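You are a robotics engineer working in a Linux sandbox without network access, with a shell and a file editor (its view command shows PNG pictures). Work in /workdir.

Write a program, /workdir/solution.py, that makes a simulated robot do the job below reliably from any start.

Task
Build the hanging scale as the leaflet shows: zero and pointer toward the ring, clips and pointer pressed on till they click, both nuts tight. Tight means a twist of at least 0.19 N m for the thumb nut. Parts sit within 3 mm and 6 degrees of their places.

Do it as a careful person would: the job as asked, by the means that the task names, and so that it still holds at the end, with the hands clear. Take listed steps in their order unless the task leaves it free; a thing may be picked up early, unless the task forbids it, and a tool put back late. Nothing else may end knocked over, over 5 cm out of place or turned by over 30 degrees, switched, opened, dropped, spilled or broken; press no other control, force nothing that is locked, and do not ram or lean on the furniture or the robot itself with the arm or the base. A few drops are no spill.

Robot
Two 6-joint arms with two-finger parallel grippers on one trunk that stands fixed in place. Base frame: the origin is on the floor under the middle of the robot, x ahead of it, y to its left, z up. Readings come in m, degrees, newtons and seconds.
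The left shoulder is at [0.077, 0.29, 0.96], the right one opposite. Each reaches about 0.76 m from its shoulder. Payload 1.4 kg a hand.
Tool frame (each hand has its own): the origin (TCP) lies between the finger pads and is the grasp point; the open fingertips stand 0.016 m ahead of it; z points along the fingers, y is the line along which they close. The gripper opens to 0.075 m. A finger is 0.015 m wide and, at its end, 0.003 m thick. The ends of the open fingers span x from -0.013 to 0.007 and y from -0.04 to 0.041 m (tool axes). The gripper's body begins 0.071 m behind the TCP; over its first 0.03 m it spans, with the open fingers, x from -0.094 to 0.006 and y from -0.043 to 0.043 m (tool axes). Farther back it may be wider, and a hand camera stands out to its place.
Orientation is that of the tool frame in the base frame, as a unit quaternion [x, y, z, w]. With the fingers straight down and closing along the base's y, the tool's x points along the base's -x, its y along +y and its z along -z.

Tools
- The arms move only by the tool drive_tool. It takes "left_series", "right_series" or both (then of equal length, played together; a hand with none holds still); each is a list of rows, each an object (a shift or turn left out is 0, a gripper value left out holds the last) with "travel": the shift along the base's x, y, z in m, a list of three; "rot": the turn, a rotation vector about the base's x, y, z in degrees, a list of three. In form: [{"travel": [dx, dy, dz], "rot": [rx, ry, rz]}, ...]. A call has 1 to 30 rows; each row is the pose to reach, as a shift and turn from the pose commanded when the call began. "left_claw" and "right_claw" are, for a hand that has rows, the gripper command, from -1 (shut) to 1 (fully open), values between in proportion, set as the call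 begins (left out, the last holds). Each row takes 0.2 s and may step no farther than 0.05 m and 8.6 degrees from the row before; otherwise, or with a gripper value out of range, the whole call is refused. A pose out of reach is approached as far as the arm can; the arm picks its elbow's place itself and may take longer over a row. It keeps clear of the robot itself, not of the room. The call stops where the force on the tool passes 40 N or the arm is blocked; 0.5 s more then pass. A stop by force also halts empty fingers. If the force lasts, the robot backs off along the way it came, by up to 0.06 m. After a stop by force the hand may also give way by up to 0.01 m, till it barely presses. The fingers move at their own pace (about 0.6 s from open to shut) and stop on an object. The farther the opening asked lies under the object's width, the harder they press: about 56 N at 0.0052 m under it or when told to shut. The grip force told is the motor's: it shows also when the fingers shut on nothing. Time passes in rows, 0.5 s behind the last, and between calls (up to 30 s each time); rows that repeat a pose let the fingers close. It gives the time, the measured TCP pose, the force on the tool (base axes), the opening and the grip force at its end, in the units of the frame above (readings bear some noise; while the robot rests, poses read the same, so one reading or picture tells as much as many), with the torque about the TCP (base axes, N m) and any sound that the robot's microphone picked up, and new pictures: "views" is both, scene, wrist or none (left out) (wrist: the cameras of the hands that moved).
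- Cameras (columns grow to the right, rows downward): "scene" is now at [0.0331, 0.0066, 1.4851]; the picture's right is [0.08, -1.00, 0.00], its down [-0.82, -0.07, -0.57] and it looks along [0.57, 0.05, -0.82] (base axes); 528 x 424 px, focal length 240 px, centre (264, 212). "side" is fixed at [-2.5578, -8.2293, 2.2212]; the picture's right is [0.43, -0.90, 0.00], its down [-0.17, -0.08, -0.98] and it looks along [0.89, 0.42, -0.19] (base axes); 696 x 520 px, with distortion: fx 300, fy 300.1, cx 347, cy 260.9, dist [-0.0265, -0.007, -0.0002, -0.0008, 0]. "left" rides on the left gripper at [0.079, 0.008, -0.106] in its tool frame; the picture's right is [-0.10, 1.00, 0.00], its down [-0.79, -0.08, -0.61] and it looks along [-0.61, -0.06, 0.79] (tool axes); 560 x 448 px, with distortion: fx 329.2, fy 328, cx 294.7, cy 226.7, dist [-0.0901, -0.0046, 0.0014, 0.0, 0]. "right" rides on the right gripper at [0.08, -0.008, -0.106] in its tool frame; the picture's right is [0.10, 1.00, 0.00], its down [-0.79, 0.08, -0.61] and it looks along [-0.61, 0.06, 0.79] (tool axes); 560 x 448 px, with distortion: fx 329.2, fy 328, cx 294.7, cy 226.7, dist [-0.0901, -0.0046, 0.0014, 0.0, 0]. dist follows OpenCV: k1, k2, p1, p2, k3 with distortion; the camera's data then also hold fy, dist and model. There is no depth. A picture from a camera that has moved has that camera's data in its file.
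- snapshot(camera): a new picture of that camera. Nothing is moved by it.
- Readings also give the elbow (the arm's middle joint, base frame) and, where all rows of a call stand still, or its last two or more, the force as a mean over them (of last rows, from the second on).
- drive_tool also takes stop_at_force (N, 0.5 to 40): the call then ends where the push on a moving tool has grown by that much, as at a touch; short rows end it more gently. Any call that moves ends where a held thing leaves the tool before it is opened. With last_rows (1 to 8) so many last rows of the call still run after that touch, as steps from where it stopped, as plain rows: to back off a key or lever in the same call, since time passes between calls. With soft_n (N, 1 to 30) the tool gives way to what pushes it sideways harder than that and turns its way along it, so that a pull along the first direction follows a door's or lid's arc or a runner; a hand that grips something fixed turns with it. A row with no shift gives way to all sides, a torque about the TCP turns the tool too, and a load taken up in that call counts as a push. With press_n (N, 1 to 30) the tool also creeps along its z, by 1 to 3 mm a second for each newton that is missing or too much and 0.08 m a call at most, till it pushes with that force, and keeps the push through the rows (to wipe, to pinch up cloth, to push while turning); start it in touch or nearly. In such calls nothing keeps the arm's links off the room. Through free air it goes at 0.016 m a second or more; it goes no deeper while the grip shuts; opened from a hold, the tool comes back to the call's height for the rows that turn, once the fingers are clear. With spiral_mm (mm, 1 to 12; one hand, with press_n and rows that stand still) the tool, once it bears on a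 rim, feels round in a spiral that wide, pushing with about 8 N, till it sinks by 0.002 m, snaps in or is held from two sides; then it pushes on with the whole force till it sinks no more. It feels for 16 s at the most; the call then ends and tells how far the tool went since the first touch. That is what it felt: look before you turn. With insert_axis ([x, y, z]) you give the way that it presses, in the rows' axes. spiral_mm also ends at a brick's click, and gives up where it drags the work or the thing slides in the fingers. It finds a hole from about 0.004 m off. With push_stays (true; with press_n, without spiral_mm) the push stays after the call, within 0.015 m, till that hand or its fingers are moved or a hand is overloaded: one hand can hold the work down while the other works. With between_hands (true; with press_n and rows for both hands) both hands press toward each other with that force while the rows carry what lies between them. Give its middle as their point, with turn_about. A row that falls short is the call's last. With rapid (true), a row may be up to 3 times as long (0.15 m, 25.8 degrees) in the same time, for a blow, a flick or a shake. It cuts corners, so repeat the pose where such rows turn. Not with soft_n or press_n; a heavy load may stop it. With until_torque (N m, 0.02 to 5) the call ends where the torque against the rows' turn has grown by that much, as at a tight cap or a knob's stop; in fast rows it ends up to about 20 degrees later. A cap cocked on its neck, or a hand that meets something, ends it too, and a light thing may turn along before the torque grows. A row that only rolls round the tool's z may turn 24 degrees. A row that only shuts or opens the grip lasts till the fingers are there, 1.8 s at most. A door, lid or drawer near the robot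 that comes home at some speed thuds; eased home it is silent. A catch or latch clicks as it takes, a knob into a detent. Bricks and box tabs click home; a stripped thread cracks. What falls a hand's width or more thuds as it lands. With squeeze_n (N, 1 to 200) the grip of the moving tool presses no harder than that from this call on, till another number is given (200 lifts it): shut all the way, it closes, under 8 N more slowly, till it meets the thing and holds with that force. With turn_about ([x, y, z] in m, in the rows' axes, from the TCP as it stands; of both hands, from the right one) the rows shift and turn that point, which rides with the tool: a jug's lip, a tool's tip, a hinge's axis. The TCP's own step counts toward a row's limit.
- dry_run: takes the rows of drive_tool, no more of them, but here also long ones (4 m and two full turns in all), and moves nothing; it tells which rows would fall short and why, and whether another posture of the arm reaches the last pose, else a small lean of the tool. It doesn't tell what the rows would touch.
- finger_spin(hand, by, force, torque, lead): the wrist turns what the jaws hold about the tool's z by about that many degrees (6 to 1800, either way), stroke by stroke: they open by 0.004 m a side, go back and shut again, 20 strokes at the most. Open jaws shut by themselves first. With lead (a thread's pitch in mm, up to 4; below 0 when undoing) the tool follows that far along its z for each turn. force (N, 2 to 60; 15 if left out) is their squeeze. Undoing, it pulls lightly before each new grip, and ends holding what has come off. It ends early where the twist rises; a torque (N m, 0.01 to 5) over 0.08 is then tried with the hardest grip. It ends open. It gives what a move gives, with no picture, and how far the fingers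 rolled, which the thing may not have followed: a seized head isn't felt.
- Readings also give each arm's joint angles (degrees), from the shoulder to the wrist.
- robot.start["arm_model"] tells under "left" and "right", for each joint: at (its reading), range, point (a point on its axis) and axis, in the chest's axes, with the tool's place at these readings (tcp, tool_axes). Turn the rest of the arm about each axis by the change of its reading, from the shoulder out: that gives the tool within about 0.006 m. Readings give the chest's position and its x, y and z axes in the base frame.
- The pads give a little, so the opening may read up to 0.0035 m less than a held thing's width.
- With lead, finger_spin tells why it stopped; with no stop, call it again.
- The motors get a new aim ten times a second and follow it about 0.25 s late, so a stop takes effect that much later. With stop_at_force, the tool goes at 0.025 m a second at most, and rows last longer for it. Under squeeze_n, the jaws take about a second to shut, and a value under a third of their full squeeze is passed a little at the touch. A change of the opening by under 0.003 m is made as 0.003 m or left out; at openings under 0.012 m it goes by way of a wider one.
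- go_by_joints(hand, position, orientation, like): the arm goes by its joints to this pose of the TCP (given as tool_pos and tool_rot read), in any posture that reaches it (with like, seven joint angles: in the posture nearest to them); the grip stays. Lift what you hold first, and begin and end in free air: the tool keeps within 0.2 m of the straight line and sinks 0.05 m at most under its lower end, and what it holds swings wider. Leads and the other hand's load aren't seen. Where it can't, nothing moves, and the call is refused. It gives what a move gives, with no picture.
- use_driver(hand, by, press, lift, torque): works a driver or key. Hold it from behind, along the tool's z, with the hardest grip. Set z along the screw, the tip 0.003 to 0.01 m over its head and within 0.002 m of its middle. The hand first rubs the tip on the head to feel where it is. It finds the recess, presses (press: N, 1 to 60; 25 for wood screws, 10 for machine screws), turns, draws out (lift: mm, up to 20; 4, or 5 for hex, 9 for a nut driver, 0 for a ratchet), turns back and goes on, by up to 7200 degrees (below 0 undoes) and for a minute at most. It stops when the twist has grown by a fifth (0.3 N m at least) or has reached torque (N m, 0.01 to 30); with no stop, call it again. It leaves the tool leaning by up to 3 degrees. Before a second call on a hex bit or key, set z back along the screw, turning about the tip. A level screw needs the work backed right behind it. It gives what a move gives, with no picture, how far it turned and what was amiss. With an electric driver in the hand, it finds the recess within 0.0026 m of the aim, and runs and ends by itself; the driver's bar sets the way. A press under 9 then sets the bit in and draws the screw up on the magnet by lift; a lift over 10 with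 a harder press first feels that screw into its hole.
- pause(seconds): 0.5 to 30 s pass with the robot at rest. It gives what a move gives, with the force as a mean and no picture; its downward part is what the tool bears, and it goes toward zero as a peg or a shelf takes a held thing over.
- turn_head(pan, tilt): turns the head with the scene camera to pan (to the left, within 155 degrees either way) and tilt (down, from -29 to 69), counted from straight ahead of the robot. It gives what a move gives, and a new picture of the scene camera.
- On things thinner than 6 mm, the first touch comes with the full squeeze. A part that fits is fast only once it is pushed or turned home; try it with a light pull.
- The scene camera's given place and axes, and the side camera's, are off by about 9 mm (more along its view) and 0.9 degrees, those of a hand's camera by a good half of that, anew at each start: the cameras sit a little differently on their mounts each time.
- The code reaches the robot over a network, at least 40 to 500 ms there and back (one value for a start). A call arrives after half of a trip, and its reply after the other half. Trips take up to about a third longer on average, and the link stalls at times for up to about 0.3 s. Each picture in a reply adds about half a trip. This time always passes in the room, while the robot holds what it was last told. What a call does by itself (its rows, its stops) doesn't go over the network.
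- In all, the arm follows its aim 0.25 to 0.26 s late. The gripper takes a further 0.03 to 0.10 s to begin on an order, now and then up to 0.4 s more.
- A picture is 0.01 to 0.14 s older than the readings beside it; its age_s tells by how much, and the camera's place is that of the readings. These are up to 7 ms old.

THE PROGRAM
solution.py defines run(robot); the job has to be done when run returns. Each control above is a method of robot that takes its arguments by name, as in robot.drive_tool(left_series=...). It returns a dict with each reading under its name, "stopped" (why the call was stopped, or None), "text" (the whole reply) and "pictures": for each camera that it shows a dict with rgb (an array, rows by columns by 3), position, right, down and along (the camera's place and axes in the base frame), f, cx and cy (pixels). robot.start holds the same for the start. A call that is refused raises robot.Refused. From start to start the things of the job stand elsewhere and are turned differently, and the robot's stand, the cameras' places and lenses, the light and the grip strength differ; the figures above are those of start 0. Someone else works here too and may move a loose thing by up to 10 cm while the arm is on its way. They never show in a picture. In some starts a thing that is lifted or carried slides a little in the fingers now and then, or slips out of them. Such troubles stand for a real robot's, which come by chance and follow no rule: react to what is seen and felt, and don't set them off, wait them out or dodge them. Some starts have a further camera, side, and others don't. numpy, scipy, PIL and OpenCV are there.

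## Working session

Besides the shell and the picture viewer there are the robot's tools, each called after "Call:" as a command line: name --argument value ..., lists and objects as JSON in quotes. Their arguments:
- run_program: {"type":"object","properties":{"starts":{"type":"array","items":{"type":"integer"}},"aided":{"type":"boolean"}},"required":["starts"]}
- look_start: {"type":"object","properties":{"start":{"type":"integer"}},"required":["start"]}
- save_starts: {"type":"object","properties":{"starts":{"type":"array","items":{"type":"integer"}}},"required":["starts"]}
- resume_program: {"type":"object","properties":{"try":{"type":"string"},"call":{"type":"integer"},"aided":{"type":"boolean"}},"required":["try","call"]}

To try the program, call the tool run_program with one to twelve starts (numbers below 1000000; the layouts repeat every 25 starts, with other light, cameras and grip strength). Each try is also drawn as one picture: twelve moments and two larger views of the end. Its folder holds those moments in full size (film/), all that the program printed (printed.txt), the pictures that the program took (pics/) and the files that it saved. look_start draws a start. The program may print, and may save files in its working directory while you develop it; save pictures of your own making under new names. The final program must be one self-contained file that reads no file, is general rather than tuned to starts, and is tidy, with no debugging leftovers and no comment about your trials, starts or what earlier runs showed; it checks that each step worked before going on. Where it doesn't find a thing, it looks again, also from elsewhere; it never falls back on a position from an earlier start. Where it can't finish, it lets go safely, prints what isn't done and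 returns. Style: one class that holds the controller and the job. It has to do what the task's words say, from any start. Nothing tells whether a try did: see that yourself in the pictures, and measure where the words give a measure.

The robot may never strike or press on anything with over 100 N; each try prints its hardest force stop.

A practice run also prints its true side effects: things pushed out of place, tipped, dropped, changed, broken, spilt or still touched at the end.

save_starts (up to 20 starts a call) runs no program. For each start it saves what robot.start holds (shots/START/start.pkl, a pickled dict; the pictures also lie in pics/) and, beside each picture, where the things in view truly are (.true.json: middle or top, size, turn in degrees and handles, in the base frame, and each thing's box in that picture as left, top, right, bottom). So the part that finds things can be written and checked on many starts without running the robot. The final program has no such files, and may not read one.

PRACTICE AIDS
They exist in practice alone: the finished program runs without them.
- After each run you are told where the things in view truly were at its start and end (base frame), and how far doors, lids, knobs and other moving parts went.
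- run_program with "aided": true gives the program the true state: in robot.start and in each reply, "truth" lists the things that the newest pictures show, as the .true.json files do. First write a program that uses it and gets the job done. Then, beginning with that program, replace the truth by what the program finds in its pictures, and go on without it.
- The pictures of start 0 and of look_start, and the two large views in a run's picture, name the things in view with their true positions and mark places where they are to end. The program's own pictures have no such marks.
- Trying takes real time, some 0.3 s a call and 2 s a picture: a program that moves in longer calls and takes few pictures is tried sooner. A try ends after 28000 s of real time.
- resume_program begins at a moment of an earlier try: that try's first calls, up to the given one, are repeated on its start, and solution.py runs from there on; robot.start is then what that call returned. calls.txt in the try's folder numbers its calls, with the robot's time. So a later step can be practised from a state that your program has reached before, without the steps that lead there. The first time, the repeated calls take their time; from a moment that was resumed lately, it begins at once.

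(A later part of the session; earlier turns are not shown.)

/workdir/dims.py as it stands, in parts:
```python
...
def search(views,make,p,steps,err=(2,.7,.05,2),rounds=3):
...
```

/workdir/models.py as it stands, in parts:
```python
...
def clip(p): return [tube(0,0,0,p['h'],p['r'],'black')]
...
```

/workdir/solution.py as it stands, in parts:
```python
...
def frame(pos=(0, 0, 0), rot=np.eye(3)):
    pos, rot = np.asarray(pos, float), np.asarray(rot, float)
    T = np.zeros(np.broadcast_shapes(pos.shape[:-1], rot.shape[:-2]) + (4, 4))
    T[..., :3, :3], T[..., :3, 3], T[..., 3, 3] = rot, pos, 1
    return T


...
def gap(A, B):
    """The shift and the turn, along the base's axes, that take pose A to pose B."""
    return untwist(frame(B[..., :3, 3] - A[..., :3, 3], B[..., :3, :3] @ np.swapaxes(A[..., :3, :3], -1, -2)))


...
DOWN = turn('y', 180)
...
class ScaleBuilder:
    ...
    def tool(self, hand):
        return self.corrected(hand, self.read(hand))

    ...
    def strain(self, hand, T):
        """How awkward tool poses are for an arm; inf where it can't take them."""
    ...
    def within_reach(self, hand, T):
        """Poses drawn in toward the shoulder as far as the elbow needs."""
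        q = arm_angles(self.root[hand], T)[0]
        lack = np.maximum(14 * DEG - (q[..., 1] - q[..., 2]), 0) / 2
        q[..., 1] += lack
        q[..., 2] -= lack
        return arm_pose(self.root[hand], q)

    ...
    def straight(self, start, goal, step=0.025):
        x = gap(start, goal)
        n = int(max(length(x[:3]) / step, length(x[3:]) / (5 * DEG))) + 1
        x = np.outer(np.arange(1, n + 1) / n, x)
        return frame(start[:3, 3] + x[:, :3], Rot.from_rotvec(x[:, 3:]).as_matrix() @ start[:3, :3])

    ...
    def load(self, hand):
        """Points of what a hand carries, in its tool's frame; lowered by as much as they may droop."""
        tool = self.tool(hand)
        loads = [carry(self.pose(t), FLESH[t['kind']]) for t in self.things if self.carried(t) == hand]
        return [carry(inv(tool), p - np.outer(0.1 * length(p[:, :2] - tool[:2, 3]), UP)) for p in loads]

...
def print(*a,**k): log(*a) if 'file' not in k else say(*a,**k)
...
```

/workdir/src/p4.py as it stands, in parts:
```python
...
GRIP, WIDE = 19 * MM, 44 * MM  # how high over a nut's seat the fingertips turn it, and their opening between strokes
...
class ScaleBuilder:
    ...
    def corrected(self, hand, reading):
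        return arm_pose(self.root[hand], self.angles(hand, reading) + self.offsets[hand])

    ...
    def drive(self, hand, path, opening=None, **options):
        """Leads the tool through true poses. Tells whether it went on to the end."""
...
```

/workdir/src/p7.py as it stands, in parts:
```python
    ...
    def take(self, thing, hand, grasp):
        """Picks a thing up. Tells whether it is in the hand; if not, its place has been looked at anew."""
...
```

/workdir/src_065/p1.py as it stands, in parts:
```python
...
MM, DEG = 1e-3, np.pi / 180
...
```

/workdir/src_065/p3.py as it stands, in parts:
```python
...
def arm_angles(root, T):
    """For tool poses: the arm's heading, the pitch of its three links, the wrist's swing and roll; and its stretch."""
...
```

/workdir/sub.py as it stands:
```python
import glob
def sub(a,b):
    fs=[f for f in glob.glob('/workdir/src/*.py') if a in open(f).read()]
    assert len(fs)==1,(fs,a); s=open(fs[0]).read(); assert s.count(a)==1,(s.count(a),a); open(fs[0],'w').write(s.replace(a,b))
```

```bash
cd /workdir && sed -n 1720,1790p runs/065_start177/log.txt | grep -v "see #" | cut -c1-200; grep -n "^98[01] \|^124[5-8] " runs/065_start177/calls.txt | cut -c1-400; sed -n 128,134p runs/064_start169/log.txt | cut -c1-200
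```

```text
  grip w 24.0
  call 1240 drive_tool {'until_torque': 0.2} l [473.8  21.1 835.7] F [-7.5  9.5  0.7] w 24.0 60.2 
  grip w 24.0
  call 1246 drive_tool {'until_torque': 0.2} l [474.5  20.9 835.5] F [-7.1  7.9 -0.6] w 24.0 60.4 
  note 1247 left hand out of reach, approached as far as the arm can: row 1 (row 1: the arm can't take that pose from this posture; short by 0.0 m and 3.0 degrees)
  grip w 24.0
  call 1252 drive_tool {'until_torque': 0.2} l [475.4  18.5 839. ] F [-5.9  5.2  5.8] w 24.0 60.1 
  grip w 24.0
  call 1258 drive_tool {'until_torque': 0.2} l [478.   20.4 834.9] F [-7.1  6.9  1.4] w 24.0 60.5 
  note 1259 left hand out of reach, approached as far as the arm can: row 1 (row 1: the arm can't take that pose from this posture; short by 0.0 m and 3.0 degrees)
  grip w 24.2
  call 1264 drive_tool {'until_torque': 0.2} l [480.9  18.  837.5] F [0.5 1.9 4.3] w 24.2 60.6 
  note 1265 left hand out of reach, approached as far as the arm can: row 1 (row 1: the arm can't take that pose from this posture; short by 0.0 m and 3.0 degrees)
  grip w 24.0
  call 1270 drive_tool {'until_torque': 0.2} l [489.8  14.7 838.9] F [-1.2  1.9  6.8] w 24.0 59.9 left hand out of reach, approached as far as the arm can: row 8 (row 8: the arm can't take that pose f
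  note 1271 left hand out of reach, approached as far as the arm can: row 1 (row 1: the arm can't take that pose from this posture; short by 0.0 m and 4.0 degrees)
  grip w 24.4
  call 1276 drive_tool {'until_torque': 0.2} l [494.5  14.8 836.4] F [ 3.4 -0.5  5.8] w 24.4 60.2 left hand out of reach, approached as far as the arm can: row 7 (row 7: the arm can't take that pose f
  note 1277 left hand out of reach, approached as far as the arm can: row 1 (row 1: the arm can't take that pose from this posture; short by 0.0 m and 4.0 degrees)
  grip w 24.6
  call 1282 drive_tool {'until_torque': 0.2} l [498.7  14.6 836.5] F [0.  2.  9.2] w 25.2 60.2 
  grip w 24.0
  call 1288 drive_tool {'until_torque': 0.2} l [496.   21.3 836.9] F [4.6 1.  5.9] w 24.2 59.9 
  note 1289 left hand out of reach, approached as far as the arm can: row 1 (row 1: the arm can't take that pose from this posture; short by 0.0 m and 5.0 degrees)
  grip w 24.0
  call 1294 drive_tool {'until_torque': 0.2} l [496.4  19.3 837.3] F [0.  1.4 7.9] w 24.4 59.9 
  note 1295 left hand out of reach, approached as far as the arm can: row 1 (row 1: the arm can't take that pose from this posture; short by 0.0 m and 5.0 degrees)
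  grip w 24.0
  call 1300 drive_tool {'until_torque': 0.2} l [501.1  17.  836.5] F [-0.2  0.5  9.3] w 24.4 60.5 
  grip w 24.6
  call 1306 drive_tool {'until_torque': 0.2} l [498.1  21.1 837.2] F [3.6 1.9 7.9] w 24.8 59.8 
  note 1307 left hand out of reach, approached as far as the arm can: row 1 (row 1: the arm can't take that pose from this posture; short by 0.0 m and 7.0 degrees)
  grip w 24.6
  STOP 1312 drive_tool stopped in row 4 (left hand): the torque grew by the amount asked; the commanded pose is now the measured one
  call 1312 drive_tool {'until_torque': 0.2} l [501.1  20.  836.8] F [ 9.5 -3.2  2.8] w 24.0 59.8 stopped in row 4 (left hand): the torque grew by the amount asked; the commanded pose is now the measu
  grip w 24.4
980:980 1701.6 s drive_tool
981:981 1701.8 s snapshot
1245:1245 2090.7 s drive_tool
1246:1246 2094.3 s drive_tool
1247:1247 2095.8 s drive_tool
1248:1248 2096.1 s snapshot
< take True
> put case [call 136]
  see #138 l case 0.64 411 [-0.7  0.4  1.  -0.  -0.  -0.3]
  lower left 5.5 Fz 3.0
  note 145 left hand out of reach, approached as far as the arm can: row 1 (row 1: the arm can't take that pose from this posture; short by 0.0 m and 4.0 degrees)
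  grip w 21.8
  see #147 l case 0.83 610 [-2.8  1.   4.7 -0.9 -0.1  0.9]
```

```bash
cd /workdir && head -20 src/p1.py && cat > e.py <<'EOF'
from sub import sub
sub('''        """Poses drawn in toward the shoulder as far as the elbow needs."""
        q = arm_angles(self.root[hand], T)[0]
        lack = np.maximum(14 * DEG - (q[..., 1] - q[..., 2]), 0) / 2
        q[..., 1] += lack
        q[..., 2] -= lack
''','''        """Poses changed as far as the ranges of the elbow and the wrist need."""
        q = arm_angles(self.root[hand], T)[0]
        lack = np.maximum(14 * DEG - (q[..., 1] - q[..., 2]), 0) / 2
        q[..., 1] += lack
        q[..., 2] -= lack
        wrist = (q - self.offsets[hand]) @ (0, 0, 1, -1, 0, 0) - 13.8 * DEG
        q[..., 3] += wrist - wrist.clip(-87 * DEG, 87 * DEG)
''')
sub('''    def drive(self, hand, path, opening=None, **options):
        """Leads the tool through true poses. Tells whether it went on to the end."""''','''    def drive(self, hand, path, opening=None, skips=0, **options):
        """Leads the tool through true poses, and past so many that the arm can't take. Tells whether nothing stopped it."""''')
sub('''**options)['stopped']:
                return False
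        return True
''','''**options)['stopped']:
                return False
            short = re.search(r'as far as the arm can: row (\\d+)', self.now['text'])
            if short:
                rest = np.array(goals[i + int(short[1]):])
                return not skips or not len(rest) or self.drive(hand, self.corrected(hand, rest), None, skips - 1, **options)
        return True
''')
sub('''np.array([*up, *over, *down, goal])), opening):''','''np.array([*up, *over, *down, goal])), opening, 5):''')
sub('''back[0], *back], WIDE)''','''back[0], *back], WIDE, 5)''')
EOF
python e.py; cat build.py; cat exp/full.py; cat src/end.py
```

```text
"""Builds the hanging scale: finds the parts with the hand cameras, then fits them in the leaflet's order."""
from itertools import product

import cv2
import numpy as np
from scipy.linalg import block_diag
from scipy.optimize import least_squares, linprog
from scipy.spatial import ConvexHull
from scipy.spatial.transform import Rotation as Rot

MM, DEG = 1e-3, np.pi / 180
HANDS = ('left', 'right')


# ---------------------------------------------------------------- poses

def frame(pos=(0, 0, 0), rot=np.eye(3)):
    pos, rot = np.asarray(pos, float), np.asarray(rot, float)
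    T = np.zeros(np.broadcast_shapes(pos.shape[:-1], rot.shape[:-2]) + (4, 4))
    T[..., :3, :3], T[..., :3, 3], T[..., 3, 3] = rot, pos, 1
import sys,glob,os
# build.py [experiment file [run_folder:call]] -> solution.py
os.chdir('/workdir')
parts=sorted(glob.glob('src/p*.py'))+(['src/dbg.py',sys.argv[1]] if sys.argv[1:] else ['src/end.py'])
text=''.join(open(f).read() for f in parts)
if sys.argv[1:]:
    ck=None
    if sys.argv[2:]:
        ck=[]
        for a in sys.argv[2:]:
            run,n=a.split(':'); c=glob.glob(f'/workdir/runs/{run}*/ck_{n}.pkl'); assert len(c)==1,c; ck+=c
    text+='\nRESUME=%r\n'%ck
compile(text,'solution.py','exec'); open('solution.py','w').write(text)
def experiment(s): s.build(); final(s)


def run(robot):
    ScaleBuilder(robot).build()
```

```bash
cd /workdir && cat src/dbg.py
```

```text
import pickle, time, traceback, os
np.set_printoptions(precision=1, suppress=True, linewidth=220)
LOG = open('log.txt', 'w')
def log(*a): print(*a, file=LOG, flush=True)
NAMES={'scale case':'case','ring hanger':'hanger','hook bar':'hook bar','coil spring':'spring','brass pinion':'pinion','bearing bridge':'bridge','push clip':'clip','thumb nut':'nut','scale pointer':'pointer','scale dial':'dial','glazed cover':'cover'}
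MID={'case':(0,0,33),'hanger':(0,40.5,8),'hook bar':(0,-11.5,8.5),'spring':(0,0,6.5),'pinion':(0,0,30),'bridge':(0,0,3),'clip':(0,0,6),'nut':(0,0,16.5),'pointer':(0,21,6),'dial':(0,0,5.5),'cover':(0,0,15)}
def true_pose(t): return frame(t['centre'])@turn('z',t['yaw'])@frame(-np.array(MID[NAMES[t['name']]])*MM)
def mmdeg(x): return x*np.r_[[1e3]*3,[1/DEG]*3]
def brief(T): return '%s h%.1f t%.1f'%(T[:3,3]*1e3,heading(T),np.degrees(np.arccos(np.clip(T[2,2],-1,1))))
class Counter:
    def __init__(c,robot,n): c.robot,c.n,c.start,c.last,c.Refused=robot,n,robot.start,None,robot.Refused
    def __getattr__(c,name):
        def f(**k):
            c.n+=1; c.last=getattr(c.robot,name)(**k); return c.last
        return f
class Dev(ScaleBuilder):
    tag=''; verbose=False; keep=True
    def __init__(s,robot,resume=None):
        s.shots=[]; s.t0=time.process_time()
        if resume:
            d=min((pickle.load(open(r,'rb')) for r in resume),key=lambda d:sum(length(np.subtract(d['state']['now'][h+'_tool_pos'],robot.start[h+'_tool_pos'])) for h in HANDS)); s.__dict__.update(d['state']); s.robot=Counter(robot,d['n'])
            if 'v2' not in d['state']:
                s.bench+=.0011; s.case['T']=raised(s.case['T'],.0011)
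                for t in s.things:
                    if t['seat'] is not None: t['seat']=raised(t['seat'],-.0011)
            s.v2=1; s.heard=''; s.kept=[]
            for t in s.things: t.setdefault('drawn',[]); t.setdefault('felt',False); t.setdefault('depth',0)
            s.grasps,s.seats,s.views={kind: make_grasps(kind) for kind in PINCHES},{},[]
        else: super().__init__(Counter(robot,0)); s.v2=1
    def checkpoint(s,name):
        if not s.keep: return
        st={k:v for k,v in s.__dict__.items() if k not in('robot','grasps','seats','views','shots','t0','verbose','keep','route','fetch')}
        st['now']={k:v for k,v in s.now.items() if k!='pictures'}; st['counts']={k:v.astype(np.float32) for k,v in st['counts'].items()}
        pickle.dump(dict(state=st,n=s.robot.n),open('ck_%d.pkl'%s.robot.n,'wb')); log('CHECKPOINT',name,s.robot.n,'t=%.0f'%s.now['clock'])
    def look(s,hand):
        v=super().look(hand); v['n']=s.robot.n; tr=s.robot.last.get('truth')
        s.shots.append(dict(n=v['n'],hand=hand,opening=hand and s.opening(hand),truth=tr,tag=s.tag,camera=s.camera(v),mount=hand and s.mount[hand],reading=v.get('reading'),
                            poses=[(t['kind'],s.pose(t),t['hand'],t['seat'] is not None) for t in s.things],fits=[]))
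        return v
    def see(s,view,thing,*a,**k):
        f=super().see(view,thing,*a,**k)
        if 'T' in thing:
            log('  see #%d'%view['n'],(view['hand'] or 'h')[0],thing['kind'],round(f['share'],2),f['count'],mmdeg(gap(s.pose(thing),f['T'])))
            if s.shots and s.shots[-1]['n']==view['n']: s.shots[-1]['fits'].append((thing['kind'],f['T'],f['share']))
        return f
    def call(s,name,**k):
        r=super().call(name,**k)
        if r['stopped']: log('  STOP',s.robot.n,name,r['stopped'])
        if s.verbose or name!='drive_tool' or any(x in k for x in('press_n','stop_at_force','until_torque')):
            h=k.get('hand') or ('left' if 'left_series' in k else 'right')
            log('  call',s.robot.n,name,{a:b for a,b in k.items() if 'series' not in a and a!='insert_axis'},h[0],s.tool(h)[:3,3]*1e3,'F',np.array(r[h+'_ft_force']),'w %.1f'%(1e3*s.opening(h)),r[h+'_finger_force'],s.extra(r))
        elif s.extra(r): log('  note',s.robot.n,s.extra(r))
        return r
    def extra(s,r):
        keys=('stops so far','mean force','joints allow','clock','_tool_','_ft_force','_wrist_torque','_grip_width','_finger_force','_joint angles','_elbow','chest ','head pan')
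        return ' | '.join(l for l in r['text'].split('\n') if l.strip() and not any(k in l.split(':')[0] for k in keys))[:400]
    def rel(s,kind,seat=None):
        tr=[t for t in (s.shots[-1]['truth'] or []) if t['name'] in NAMES]
        c=[true_pose(t) for t in tr if NAMES[t['name']]=='case']; p=[true_pose(t) for t in tr if NAMES[t['name']]==kind]
        if not c or not p: return 'n/a'
        seat=SEATS[kind][0] if seat is None else seat
        x=min((mmdeg(gap(seat,inv(c[0])@T)) for T in p),key=lambda x:length(x[:3]))
        if kind in TWO_WAYS: x[5]=(x[5]+90)%180-90
        x[5]*=kind not in ROUND; return np.r_[x[[0,1,2,5]],min([t for t in tr if NAMES[t['name']]==kind],key=lambda t:length((inv(c[0])@true_pose(t))[:3,3]-seat[:3,3]))['tilt']]
    def add(s,kind,T):
        if T is not None: log('add',kind,brief(T@frame(MIDDLE[kind])),'#%d'%s.robot.n)
        return super().add(kind,T)
    def save(s): pickle.dump(s.shots,open('shots.pkl','wb'))
    def mem(s): import resource; return resource.getrusage(0).ru_maxrss//1024
say=print
def print(*a,**k): log(*a) if 'file' not in k else say(*a,**k)
def run(robot):
    s=Dev(robot,RESUME)
    try: experiment(s)
    except Exception as e: log(traceback.format_exc()); say('ERR',repr(e)[:200])
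    say(len(s.shots),'views, clock',round(s.now['clock']),'calls',s.robot.n,'cpu',round(time.process_time()-s.t0),'MB',s.mem()); s.save()
def traced(name,show):
    def f(s,*a,**k):
        log('>',name,*show(s,*a,**k),'[call %d]'%s.robot.n); s.tag=name; t=time.process_time()
        r=getattr(ScaleBuilder,name)(s,*a,**k)
        if name=='route': log('<route %.1f'%r[0],r[1],r[2],'tilt %.0f'%slant(r[3]@s.grasps[a[0]['kind']]['tool'][r[2]],UP),'from',brief(r[3]),'to',None if r[4] is None else brief(r[4]),'cpu %.1f'%(time.process_time()-t))
        elif name=='work_spot': log('<spot',brief(r))
        elif name=='lower': log('<left %.1f'%(r*1e3),'Fz',s.now[a[0]+'_ft_force'][2])
        elif name=='grip': log('<w %.1f'%(1e3*s.opening(a[0])))
        elif name in('take','fit_part','insert'): log('<',name,r)
        return r
    setattr(Dev,name,f)
for n in('seek','take','put','draw_near','route'): traced(n,lambda s,t,*a,**k:(t['kind'],))
for n in('work_spot','move_case','empty_hands','seek_case','draw_back'): traced(n,lambda s,*a,**k:())
def quiet(name,show):
    def f(s,*a,**k):
        r=getattr(ScaleBuilder,name)(s,*a,**k); log('  '+name,show(s,r,*a)); return r
    setattr(Dev,name,f)
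quiet('lower',lambda s,r,h,*a:'left %.1f Fz %.1f'%(r*1e3,s.now[h+'_ft_force'][2]))
quiet('grip',lambda s,r,h,*a:'w %.1f'%(1e3*s.opening(h)))
for n in('fit_part','tighten'): traced(n,lambda s,*a,**k:a)
for n in('insert','straighten','gauge','cap'): traced(n,lambda s,t,*a,**k:(t['kind'],))
quiet('offset',lambda s,r,t,seat,*a:'#%d %s true %s'%(s.robot.n,mmdeg(r*1)@np.kron(np.eye(2),s.case['T'][:3,:3]),s.rel(t['kind'],seat)))
def _settle(s,hand,goal,*a,**k):
    n=s.robot.n; ScaleBuilder.settle(s,hand,goal,*a,**k)
    if s.tag=='insert' and s.loud: log('  settle',s.robot.n-n,mmdeg(gap(goal,s.tool(hand)))[:3]@s.case['T'][:3,:3])
Dev.settle=_settle; Dev.loud=False

def _release(s,thing,seat,*a):
    try: r=ScaleBuilder.release(s,thing,seat,*a)
    finally: log('RELEASE',thing['kind'],'#%d'%s.robot.n,'est',None if thing['seat'] is None else mmdeg(gap(seat,thing['seat']))[[0,1,5]],'true',s.rel(thing['kind'],seat))
    return r
Dev.release=_release
def _persist(s,step,*a):
    try: ScaleBuilder.persist(s,step,*a)
    except Exception: log(traceback.format_exc()); raise
    s.checkpoint('%s %s'%(s.tag,a if len(a)!=1 else ''))
Dev.persist=_persist
def _survey(s): ScaleBuilder.survey(s); s.checkpoint('survey')
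Dev.survey=_survey

def _bear(s,hand,path,point,force):
    ScaleBuilder.bear(s,hand,path,point,force); log('  bear',s.robot.n,force,'moved',mmdeg(gap(path[-1],s.tool(hand))),'F',np.array(s.now[hand+'_ft_force']),s.heard[-20:])
Dev.bear=_bear
def final(s):
    v=s.glance(middle('case',s.case['T']),0.33); s.park('left'); s.park('right')
    if v: log('FINAL',' | '.join('%s %s'%(k,s.rel(k,SEATS[k][i])) for k,i in ORDER))
```

```bash
cd /workdir && python - <<'EOF'
from sub import sub
sub('''from itertools import product
''','''import re
from itertools import product
''')
EOF
python build.py && cat > t1.py <<'EOF'
import pickle,glob,numpy as np
from solution import *
st=pickle.load(open(sorted(glob.glob('shots/*/start.pkl'))[0],'rb'))
class R:
    start=st; Refused=Exception; n=0
    def drive_tool(s,**k):
        s.n+=1; rows=k['left_series']; print('call',len(rows),{a:b for a,b in k.items() if 'series' not in a})
        return dict(st,stopped=None,text="left hand out of reach, approached as far as the arm can: row 2 (row 2: joint" if s.n<3 else '')
s=ScaleBuilder(R())
T=s.tool('left'); path=s.straight(T,frame((0.1,0,0))@T)
print(s.drive('left',path,0.04,5)); s.robot.n=0
print(s.drive('left',path,0.04))
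for z in (0.9,1.0,1.1,1.2):
    G=frame((0.35,0.2,z))@DOWN; print(z,np.round(gap(G,s.within_reach('left',G)),3),s.strain('left',G))
EOF
python t1.py; python -m pyflakes solution.py 2>&1 | head; wc solution.py
```

```text
call 4 {'left_claw': 0.06666666666666665}
call 4 {'left_claw': 0.06666666666666665}
call 4 {'left_claw': 0.06666666666666665}
True
call 4 {'left_claw': 0.06666666666666665}
True
0.9 [ 0. -0. -0.  0.  0.  0.] 0.0
1.0 [ 0. -0.  0.  0.  0.  0.] 0.7812749035469564
1.1 [ 0.101 -0.03   0.005 -0.125 -0.415  0.   ] inf
1.2 [ 0.111 -0.033 -0.032 -0.19  -0.633  0.   ] inf
python3.13: No module named pyflakes
  2326  17386 133557 solution.py
```

```bash
cd /workdir && cat src/p7.py
```

```text
    # ------------------------------------------------------------ taking, putting and drawing things

    def grip(self, hand, opening):
        self.drive(hand, [self.tool(hand)] * 2, opening)

    def lift(self, hand, height):
        self.settle(hand, raised(self.tool(hand), height), 2 * MM, 2)

    def lower(self, hand, goal, beyond):
        """Goes slowly down to a pose and tries to go beyond, so as to bear lightly on what it meets. Gives the height left."""
        end = raised(goal, -beyond)
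        self.drive(hand, self.within_reach(hand, np.array([*self.straight(self.tool(hand), end, 0.004), end])))
        return self.tool(hand)[2, 3] - goal[2, 3]

    def press(self, hand, force, depth, **options):
        """Lets the tool creep straight down, through about that depth of free air, till it bears with a force."""
        self.drive(hand, [self.tool(hand)] * min(5 + int(depth / 0.0016), 30), press_n=force, insert_axis=[0, 0, -1], **options)

    def seek(self, thing):
        """Takes a close look at a loose part, and searches for it if it is no longer there."""
        kind = thing['kind']
        if kind == 'case':
            return self.seek_case()
        place = middle(kind, thing['T'])
        self.forget(thing)
        self.unseen |= length(CHART - place[:2]) < 0.13
        view = self.glance(place, close_range(kind))
        if kind == 'cover' and view and self.fitted('pointer', 0) and self.check_case(view):  # on the case, its colour doesn't stand out
            guesses = self.case['T'] @ SEATS[kind][0] @ turn('z', [0, 12, -12])
            found = self.better(view, thing, dict(share=0.72, headed=False), guesses, (8, 6, 6, 6), 25, 0)
            if found['headed']:
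                self.add(kind, found['T'])
        self.find(kind, place)
        thing.update(T=self.things[-1]['T'])
        self.things[-1], self.views = thing, []

    def seek_case(self):
        """Looks for the case about where it was, from above, and then from elsewhere."""
        for distance in (0.3, 0.36, 0.4, 0.33, 0.3, 0.27, 0.35):
            view = self.glance(middle('case', self.case['T']), distance)
            if view and self.place_case(view):
                self.views = []
                return
        raise RuntimeError('the case is lost from sight')

    def place_case(self, view):
        """Finds the case in a view, by its dial once that is in, though it may have been pushed and turned."""
        case, dial, guesses = self.case, self.fitted('dial', 0), [self.case['T']]
        kind, seat = ('dial', dial['seat']) if dial else ('case', np.eye(4))
        own, ground = [t for t in self.things if t is case or t['seat'] is not None], self.ground([case])
        for _, poses in self.spot(view, kind, ground + seat[2, 3], own)[:1]:
            guesses.append(max(poses[0] @ inv(seat) @ turn('z', [0, 180]), key=lambda T: T[:3, 0] @ case['T'][:3, 0]))
        found = self.better(view, case, dict(share=-1), [T @ turn('z', spin) for T in guesses for spin in (0, 7, -7)], (12, 12, 6, 8), 40, 0)
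        if found['share'] < 0.5 and not dial:  # it may have fallen, and lean on something
            places = [frame(T[:3, 3] + (x, y, 0)) for T in guesses for x, y in product((0, 0.025, -0.025), repeat=2)]
            leaning = [propped('case', T @ turn('z', heading(case['T'])), ground) for T in places]
            found = self.better(view, case, found, leaning, (12, 12, 8, 8), 40, 0)
            for spins in ([0, 7, -7, 15, -15, 25, -25], [0, 7, -7]):
                found = self.better(view, case, found, found['T'] @ turn('z', spins), (12, 12, 8, 8), 40, 0)
        zero = find_zero(view, found['seen'] @ seat) if dial else None
        if zero is not None:
            found = self.see(view, case, (3, 2, 1, 3), 12, self.camera(view) @ zero @ inv(seat))
        if found['share'] > 0.5:
            case['T'] = found['T']
        return found['share'] > 0.5 and (zero is not None or not dial)

    def spy(self, view, thing, errors, search):
        """Corrects the pose of a thing on the bench by a close view. Tells whether it showed."""
        kind, guess = thing['kind'], thing['T']
        if kind in ROUND:
            glancing = unit(guess[:3, 3] - self.camera(view)[:3, 3])[2] > -0.6
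            guess, errors = self.resting(thing), (errors[0], 3 if glancing else 0.3, 0.3, errors[3])
        found = self.see(view, thing, errors, search, guess)
        if kind == 'bridge' and found['share'] < 0.93:
            found = self.better(view, thing, found, guess @ turn('x', [30, -30]), errors, search, 0.08)
        if found['share'] > 0.5:
            poses = alike(kind, found['T'])
            thing['T'] = poses[length(gap(poses, thing['T'])[:, 3:]).argmin()]
        return found['share'] > 0.5

    def sight(self, thing):
        """The direction in which a hand's camera sees what that hand holds."""
        return unit(self.pose(thing)[:3, 3] - (self.tool(thing['hand']) @ self.mount[thing['hand']])[:3, 3])

    def reckon(self, thing, height):
        """Takes a held thing to be at this height on its line of sight, as far as its size in the picture allows."""
        T, sight = self.pose(thing), self.sight(thing)
        limit = DEPTH * (2.5 if thing['felt'] else 1)
        depth = np.clip(thing['depth'] + (height - T[2, 3]) / min(sight[2], -0.2), -limit, limit)
        thing.update(hold=inv(self.tool(thing['hand'])) @ frame(sight * (depth - thing['depth'])) @ T, depth=depth)

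    def swivelled(self, hand, T, turns):
        """The poses of a held thing after these turns between the pads."""
        pivot = self.tool(hand) @ frame(TIP - 3 * MM * UP)
        return pivot @ turns @ inv(pivot) @ T

    def gripped(self, thing):
        """Whether the fingers stand as far apart as a held thing is wide where it was taken."""
        return self.opening(thing['hand']) > max(self.grasps[thing['kind']]['width'][thing['grasp']] - 4.5 * MM, 0.7 * MM)

    def check_hold(self, thing, view, play=1.5 * MM):
        """Corrects how a thing sits in the fingers by a view. Tells whether it is still there."""
        hand, kind, T, sight = thing['hand'], thing['kind'], self.pose(thing), self.sight(thing)
        last, lean = frame(-sight * thing['depth']) @ T, 1 if kind in ('dial', 'cover') else 0.05
        found = self.see(view, thing, (0.3, 0.3, lean, 0.5), 0, last)
        if found['share'] < 0.95 * thing['share']:
            found = self.better(view, thing, found, [last], (2, 1.5, lean, 2), 8, 0.06)
        if kind == 'cover':
            found = self.better(view, thing, found, self.swivelled(hand, last, turn('y', [2, -2, 4, -4])), (1, 1, 1.5, 1), 0, 0.04)
        if kind == 'nut' and found['share'] < 0.5:
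            found = self.better(view, thing, found, frame(np.outer((0, 5, -5, 10, -10), sight) * MM) @ last, (1.5, 1.5, lean, 2), 12, 0.2)
        if kind not in ROUND and found['share'] < (0.35 if kind == 'pointer' else 0.5):
            turns = np.vstack([turn('y', [0, 6, -6, 15, -15]), turn('z', [5, -5])])
            tries = [self.see(view, thing, (3, 3, 5, 4), 16, guess) for guess in self.swivelled(hand, last, turns)]
            signs = self.signs(view, MATERIALS[SHAPES[kind][0]['material']], [thing])
            found = max([found] + tries, key=lambda f: f['share'] + 2 * match(view, signs, kind, f['seen'], 0)[0] + 0.25 * (f is found))
        there = found['share'] > (0.28 if kind == 'pinion' else 0.35)
        if there:
            thing.update(hold=inv(self.tool(hand)) @ frame(sight * thing['depth']) @ found['T'], share=max(found['share'], 0.6))
            x = gap(last, found['T'])
            if length(np.cross(x[:3], sight)) < play and length(x[3:]) < ASKEW and kind != 'cover':
                self.reckon(thing, T[2, 3])
        return there and self.gripped(thing)

    def take(self, thing, hand, grasp):
        """Picks a thing up. Tells whether it is in the hand; if not, its place has been looked at anew."""
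        kind = thing['kind']
        G, width = self.grasps[kind]['tool'][grasp], self.grasps[kind]['width'][grasp]
        self.make_way(hand)
        self.travel(hand, raised(thing['T'] @ G, 0.035), width + SPARE)
        view = self.look(hand)
        if not self.spy(view, thing, (8, 6, 8, 6) if kind == 'bridge' else (8, 2, 1, 5), 30):
            self.seek(thing)
            self.shun(thing, grasp)
            return False
        if kind == 'spring' and max(self.see(view, thing, (1, 0.5, 0.3, 0.3), near=eye)['share'] for eye in EYES) < 0.55:
            self.draw_near(thing)  # that lays its eyes flat again
            return False
        for height in (0.016, 0.014):
            cost = self.handling(kind, self.resting(thing)[None], self.terrain([thing]))[0, HANDS.index(hand), grasp]
            if length(gap(self.tool(hand), thing['T'] @ G)[3:]) > ASKEW or np.isinf(cost) and height > 0.015:
                self.shun(thing, grasp)
                return False
            self.settle(hand, raised(thing['T'] @ G, height), MM, 2)
            if height > 0.015:
                self.spy(self.look(hand), thing, (2, 1.5, 1, 2), 8)
        aloft = kind in (*ROUND, 'case', 'bridge') or thing['T'][2, 3] > self.bench + 0.03
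        left = self.lower(hand, thing['T'] @ G, (1 if aloft else 6 if kind == 'cover' else 4) * MM)
        if left < 3.5 * MM:
            self.grip(hand, 0)
            if -4.5 * MM < self.opening(hand) - width < 2 * MM:
                tips = carry(self.tool(hand), gripper_points(width))[:, 2].min() - carry(thing['T'], POINTS[kind])[:, 2].min()
                thing.update(hand=hand, hold=inv(self.tool(hand)) @ raised(thing['T'], min(tips, 0)), grasp=grasp)
                thing.update(share=1.0, depth=0, felt=False)
                self.lift(hand, 0.03)
                if self.check_hold(thing, self.look(hand), 4 * MM):
                    turned = length(untwist(thing['hold'] @ G)[3:])
                    if turned > ASKEW:
                        raise Mishap(f'the {kind} is held the wrong way')
                    if kind != 'cover' or turned < SAG:
                        return True
                self.lower(hand, thing['T'] @ G, 0)
                thing.update(hand=None)
        self.grip(hand, width + SPARE)
        self.lift(hand, 0.04)
        self.seek(thing)
        self.shun(thing, grasp)
        return False

    def shun(self, thing, grasp):
        """Makes a grasp that has failed, and those like it, dearer."""
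        tools = self.grasps[thing['kind']]['tool']
        thing['misses'] = thing['misses'] + 2.0 * (length(gap(tools, tools[grasp]) * (1, 1, 1, 0.02, 0.02, 0.02)) < 0.007)

    def ease(self, hand, left, beyond):
        """Takes back most of the push that lower() left."""
        self.slide_to(hand, raised(self.tool(hand), np.clip(left + beyond - 1.5 * MM, 0, 0.012)))

    def let_go(self, thing):
        """Opens the fingers as far as there is room, and draws them off upward."""
        hand, tool, rise = thing['hand'], self.tool(thing['hand']), 0.06 if thing['kind'] == 'case' else 0.032
        thing.update(T=self.pose(thing), hand=None)
        H, widths = cv2.dilate(self.terrain(), disc(1)), self.opening(hand) + np.array([18, 14, 11, 8]) * MM
        width = next((w for w in widths if clearance(H, raised(tool, 3 * MM)[None], gripper_points(w))[0] > 0), widths[-1])
        self.grip(hand, max(width, 13 * MM))
        self.drive(hand, self.within_reach(hand, self.straight(self.tool(hand), raised(self.tool(hand), rise), 0.006)))

    def put(self, thing, goal):
        """Puts what a hand holds down on the bench."""
        hand, kind = thing['hand'], thing['kind']
        tool = goal @ self.grasps[kind]['tool'][thing['grasp']]
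        hover = (0.035 if kind == 'case' else 0.015) + max(self.bench - carry(tool @ thing['hold'], POINTS[kind])[:, 2].min(), 0)
        self.travel(hand, raised(tool, hover))
        if self.check_hold(thing, self.look(hand)):
            held = tool @ thing['hold']
            x = gap(held, goal) * (1 if kind in ROUND else (1, 1, 0, 0, 0, 1))
            if length(x[3:]) < ASKEW:
                tool = self.within_reach(hand, frame(held[:3, 3]) @ twist(x) @ frame(-held[:3, 3]) @ tool)
        self.settle(hand, raised(tool, hover - 0.005), 1.5 * MM)
        left = self.lower(hand, tool, 4 * MM)
        self.ease(hand, left, 4 * MM)
        if kind == 'case':
            self.settle(hand, raised(tool, max(left, 0)), 1.5 * MM, 3)
        self.let_go(thing)
        thing['misses'] = thing['misses'] / 2
        if length(gap(thing['T'], goal)[3:]) < 90 * DEG:
            thing['T'] = goal
        if not self.spy(self.look(hand), thing, (6, 2, 1, 5), 20):
            self.seek(thing)

    def fish(self, thing, most):
        """Nips a small part that no proper grasp can reach, and sets it down nearer. Tells whether there was a way to."""
        kind = thing['kind']
        for height, errors, search in ((0.035, (8, 2, 1, 5), 30), (0.02, (4, 2, 1, 3), 12)):
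            for _, hand, first, opening in sorted(self.nips(thing, most), key=lambda way: way[0])[:8]:
                if (last := self.landing(thing, hand, first, opening)) is not None:
                    break
            else:
                return False
            planned = middle(kind, self.resting(thing))
            self.make_way(hand)
            self.travel(hand, raised(first, height), opening)
            if not self.spy(self.look(hand), thing, errors, search):
                break
        else:
            goal = frame(middle(kind, thing['T']) - planned) @ first
            self.settle(hand, raised(goal, 0.016), MM, 2)
            self.lower(hand, goal, 0)
            for width in (opening - 7 * MM, 0):  # as fingers that stand aslant close, the lower one leaves the bench
                self.press(hand, 2, 0.006)
                self.grip(hand, width)
            if self.opening(hand) > 5 * MM:
                grasp = length(gap(thing['T'] @ self.grasps[kind]['tool'], self.tool(hand))).argmin()
                thing.update(hand=hand, hold=inv(self.tool(hand)) @ thing['T'], grasp=grasp, share=0.6, depth=0)
                self.lift(hand, 0.03)
                self.travel(hand, raised(last, 0.015))
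                self.ease(hand, self.lower(hand, last, 2 * MM), 2 * MM)
                thing.update(T=self.pose(thing), hand=None)
            self.grip(hand, opening)
            self.lift(hand, 0.04)
        self.seek(thing)
        return True

    def draw_near(self, thing):
        """Draws a part that can't be gripped where it lies to a better place, under a fingertip. Tells whether there was a way to."""
        kind, H = thing['kind'], self.terrain([thing])
        ways = list(self.rakes(thing) if kind in SMALL else self.drags(thing))
        if not ways:
            return False
        far = self.remoteness(H)
        hand, first, last, after, _ = min(ways, key=lambda way: way[4] + min(
            self.handling(kind, alike(kind, way[3])[::3], H).min(), 25 + 80 * far[square(middle(kind, way[3]))]))
        before = thing['T']
        self.make_way(hand)
        self.travel(hand, raised(first, 0.025), 0)
        if self.spy(self.look(hand), thing, (8, 2, 1, 5), 30):
            shift = frame(carry(thing['T'] @ inv(before), first[:3, 3]) - first[:3, 3])
            first, last = self.within_reach(hand, shift @ np.array([first, last]))
            for height in (0.008, MM):
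                self.settle(hand, raised(first, height), MM, 2)
            self.bear(hand, [first, *self.straight(first, last, 0.004)], TIP, 4 * unit(last[:3, 3] - first[:3, 3]) - 7 * UP)
            self.lift(hand, 0.03)
            thing['T'] = after
            thing['drawn'].append(first[:3, 3])
        self.seek(thing)
        return True

    def put_aside(self, thing):
        self.fetch(thing, np.minimum(self.seating(thing['kind'], 0, self.site[None])[0].min(0), 20), False)

    def make_room(self, thing, final, direct, dear):
        """Puts other parts aside if they alone make it so dear to take a part or to pass it on. Tells whether it did."""
        kind, others = thing['kind'], [t for t in self.loose() if t is not thing and t['kind'] not in HANDLES]
        cost, _, grasp, pose, goal = self.route(thing, final, direct, others)
        if cost >= dear - 2 * CLEARING or self.kept:
            return False
        places = [pose] if goal is None else [pose, goal]
        self.kept = [(SHAPES[kind], T) for T in places]
        taken = cv2.dilate(height_map(self.kept, 0), disc(16)) > 0
        for T in places:
            points = carry(T @ self.grasps[kind]['tool'][grasp], gripper_points(self.grasps[kind]['width'][grasp] + SPARE))
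            taken[cells(points[points[:, 2] < self.bench + 0.035, :2])] = True
        way = [t for t in others if cv2.dilate(np.uint8(taken), disc(4))[cells(footprint(t['kind'], t['T']))].any()]
        try:
            for other in way:
                self.put_aside(other)
        finally:
            self.kept = []
        return bool(way)

    def fetch(self, thing, final, direct=True):
        """Gets a thing into a hand, in a grasp whose final cost is low. Not direct: puts it aside."""
        for _ in range(30):
            if thing['kind'] == 'nut' and abs(thing['T'][2, 2]) < 0.9:
                self.seek(thing)  # only a view from above tells on which of its two rests it lies
            cost, hand, grasp, pose, goal = self.route(thing, final, direct)
            if cost > final.min() + 3 * STOPOVER and self.make_room(thing, final, direct, cost):
                continue
            if np.isinf(cost):
                small = thing['kind'] in SMALL
                if not (small and self.fish(thing, 0.45) or self.draw_near(thing) or small and self.fish(thing, 0.82)):
                    self.seek(thing)
                continue
            thing['T'] = pose
            if self.take(thing, hand, grasp):
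                if goal is not None:
                    self.put(thing, goal)
                if goal is None or not direct:
                    return
        raise RuntimeError(f"the {thing['kind']} could not be picked up")

    def level(self):
        return self.case['T'][2, 2] > np.cos(1.7 * DEG)

    def near_edge(self):
        return not self.on_bench(self.case['T'][:3, 3], 0.04)

    def move_case(self, steps):
        """Clears a place on the bench where the arms can do these steps, and stands the case there."""
        if self.all('dial')[0]['seat'] is not None:
            raise RuntimeError('the scale has got out of reach')
        self.site, looked = self.work_spot(steps), False
        while (way := [thing for thing in self.loose() if self.in_the_way(thing, self.site[None])[0]]) or not looked:
            looked = not way
            if way:
                self.put_aside(way[0])
            for thing in self.loose() if looked and self.level() else ():
                if length(middle(thing['kind'], thing['T']) - self.site[:3, 3]) < 0.25:
                    self.seek(thing)
        for _ in range(4):
            self.fetch(self.case, self.handling('case', self.site[None], self.terrain([self.case]))[0])
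            self.put(self.case, self.site)
            x = gap(self.case['T'], self.site)
            if not self.level():
                raise Mishap('something lies under the case')
            if length(x[:2]) < 0.008 and abs(x[5]) < 5 * DEG:
                break
        else:
            raise Mishap('the case could not be stood in its place')
        self.mark_case(0)
        for hand in HANDS:
            self.measure_arm(hand, 3)
        self.site = self.case['T']

    def draw_back(self):
        """If the case has been pushed from its place, takes it by an ear and draws it back."""
        case, x, ears = self.case, gap(self.case['T'], self.site), frame(0.04 * UP)
        if length(x[:2]) < 0.015 and abs(x[5]) < 10 * DEG or not self.level():
            return
        cost = self.handling('cover', np.array([case['T'], *self.straight(case['T'], self.site)]) @ ears, self.terrain([case])).max(0)
        if np.isinf(cost.min()):
            return
        k, grasp = np.unravel_index(cost.argmin(), cost.shape)
        hand, G = HANDS[k], ears @ self.grasps['cover']['tool'][grasp]
        self.make_way(hand)
        self.travel(hand, raised(case['T'] @ G, 0.065), 0.04)
        if not self.check_case(self.look(hand)):
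            raise Mishap('the case has moved')
        self.settle(hand, raised(case['T'] @ G, 0.058), MM, 2)
        self.lower(hand, case['T'] @ G, 0)
        self.grip(hand, 0)
        self.drive(hand, self.straight(case['T'], self.site, 0.005) @ G)
        self.grip(hand, 0.04)
        self.lift(hand, 0.06)
        case['T'] = self.site
        self.seek_case()
```

```bash
cd /workdir && rm -rf src_066 && cp -r src src_066 && python build.py exp/full.py
```

```text
(no output)
```

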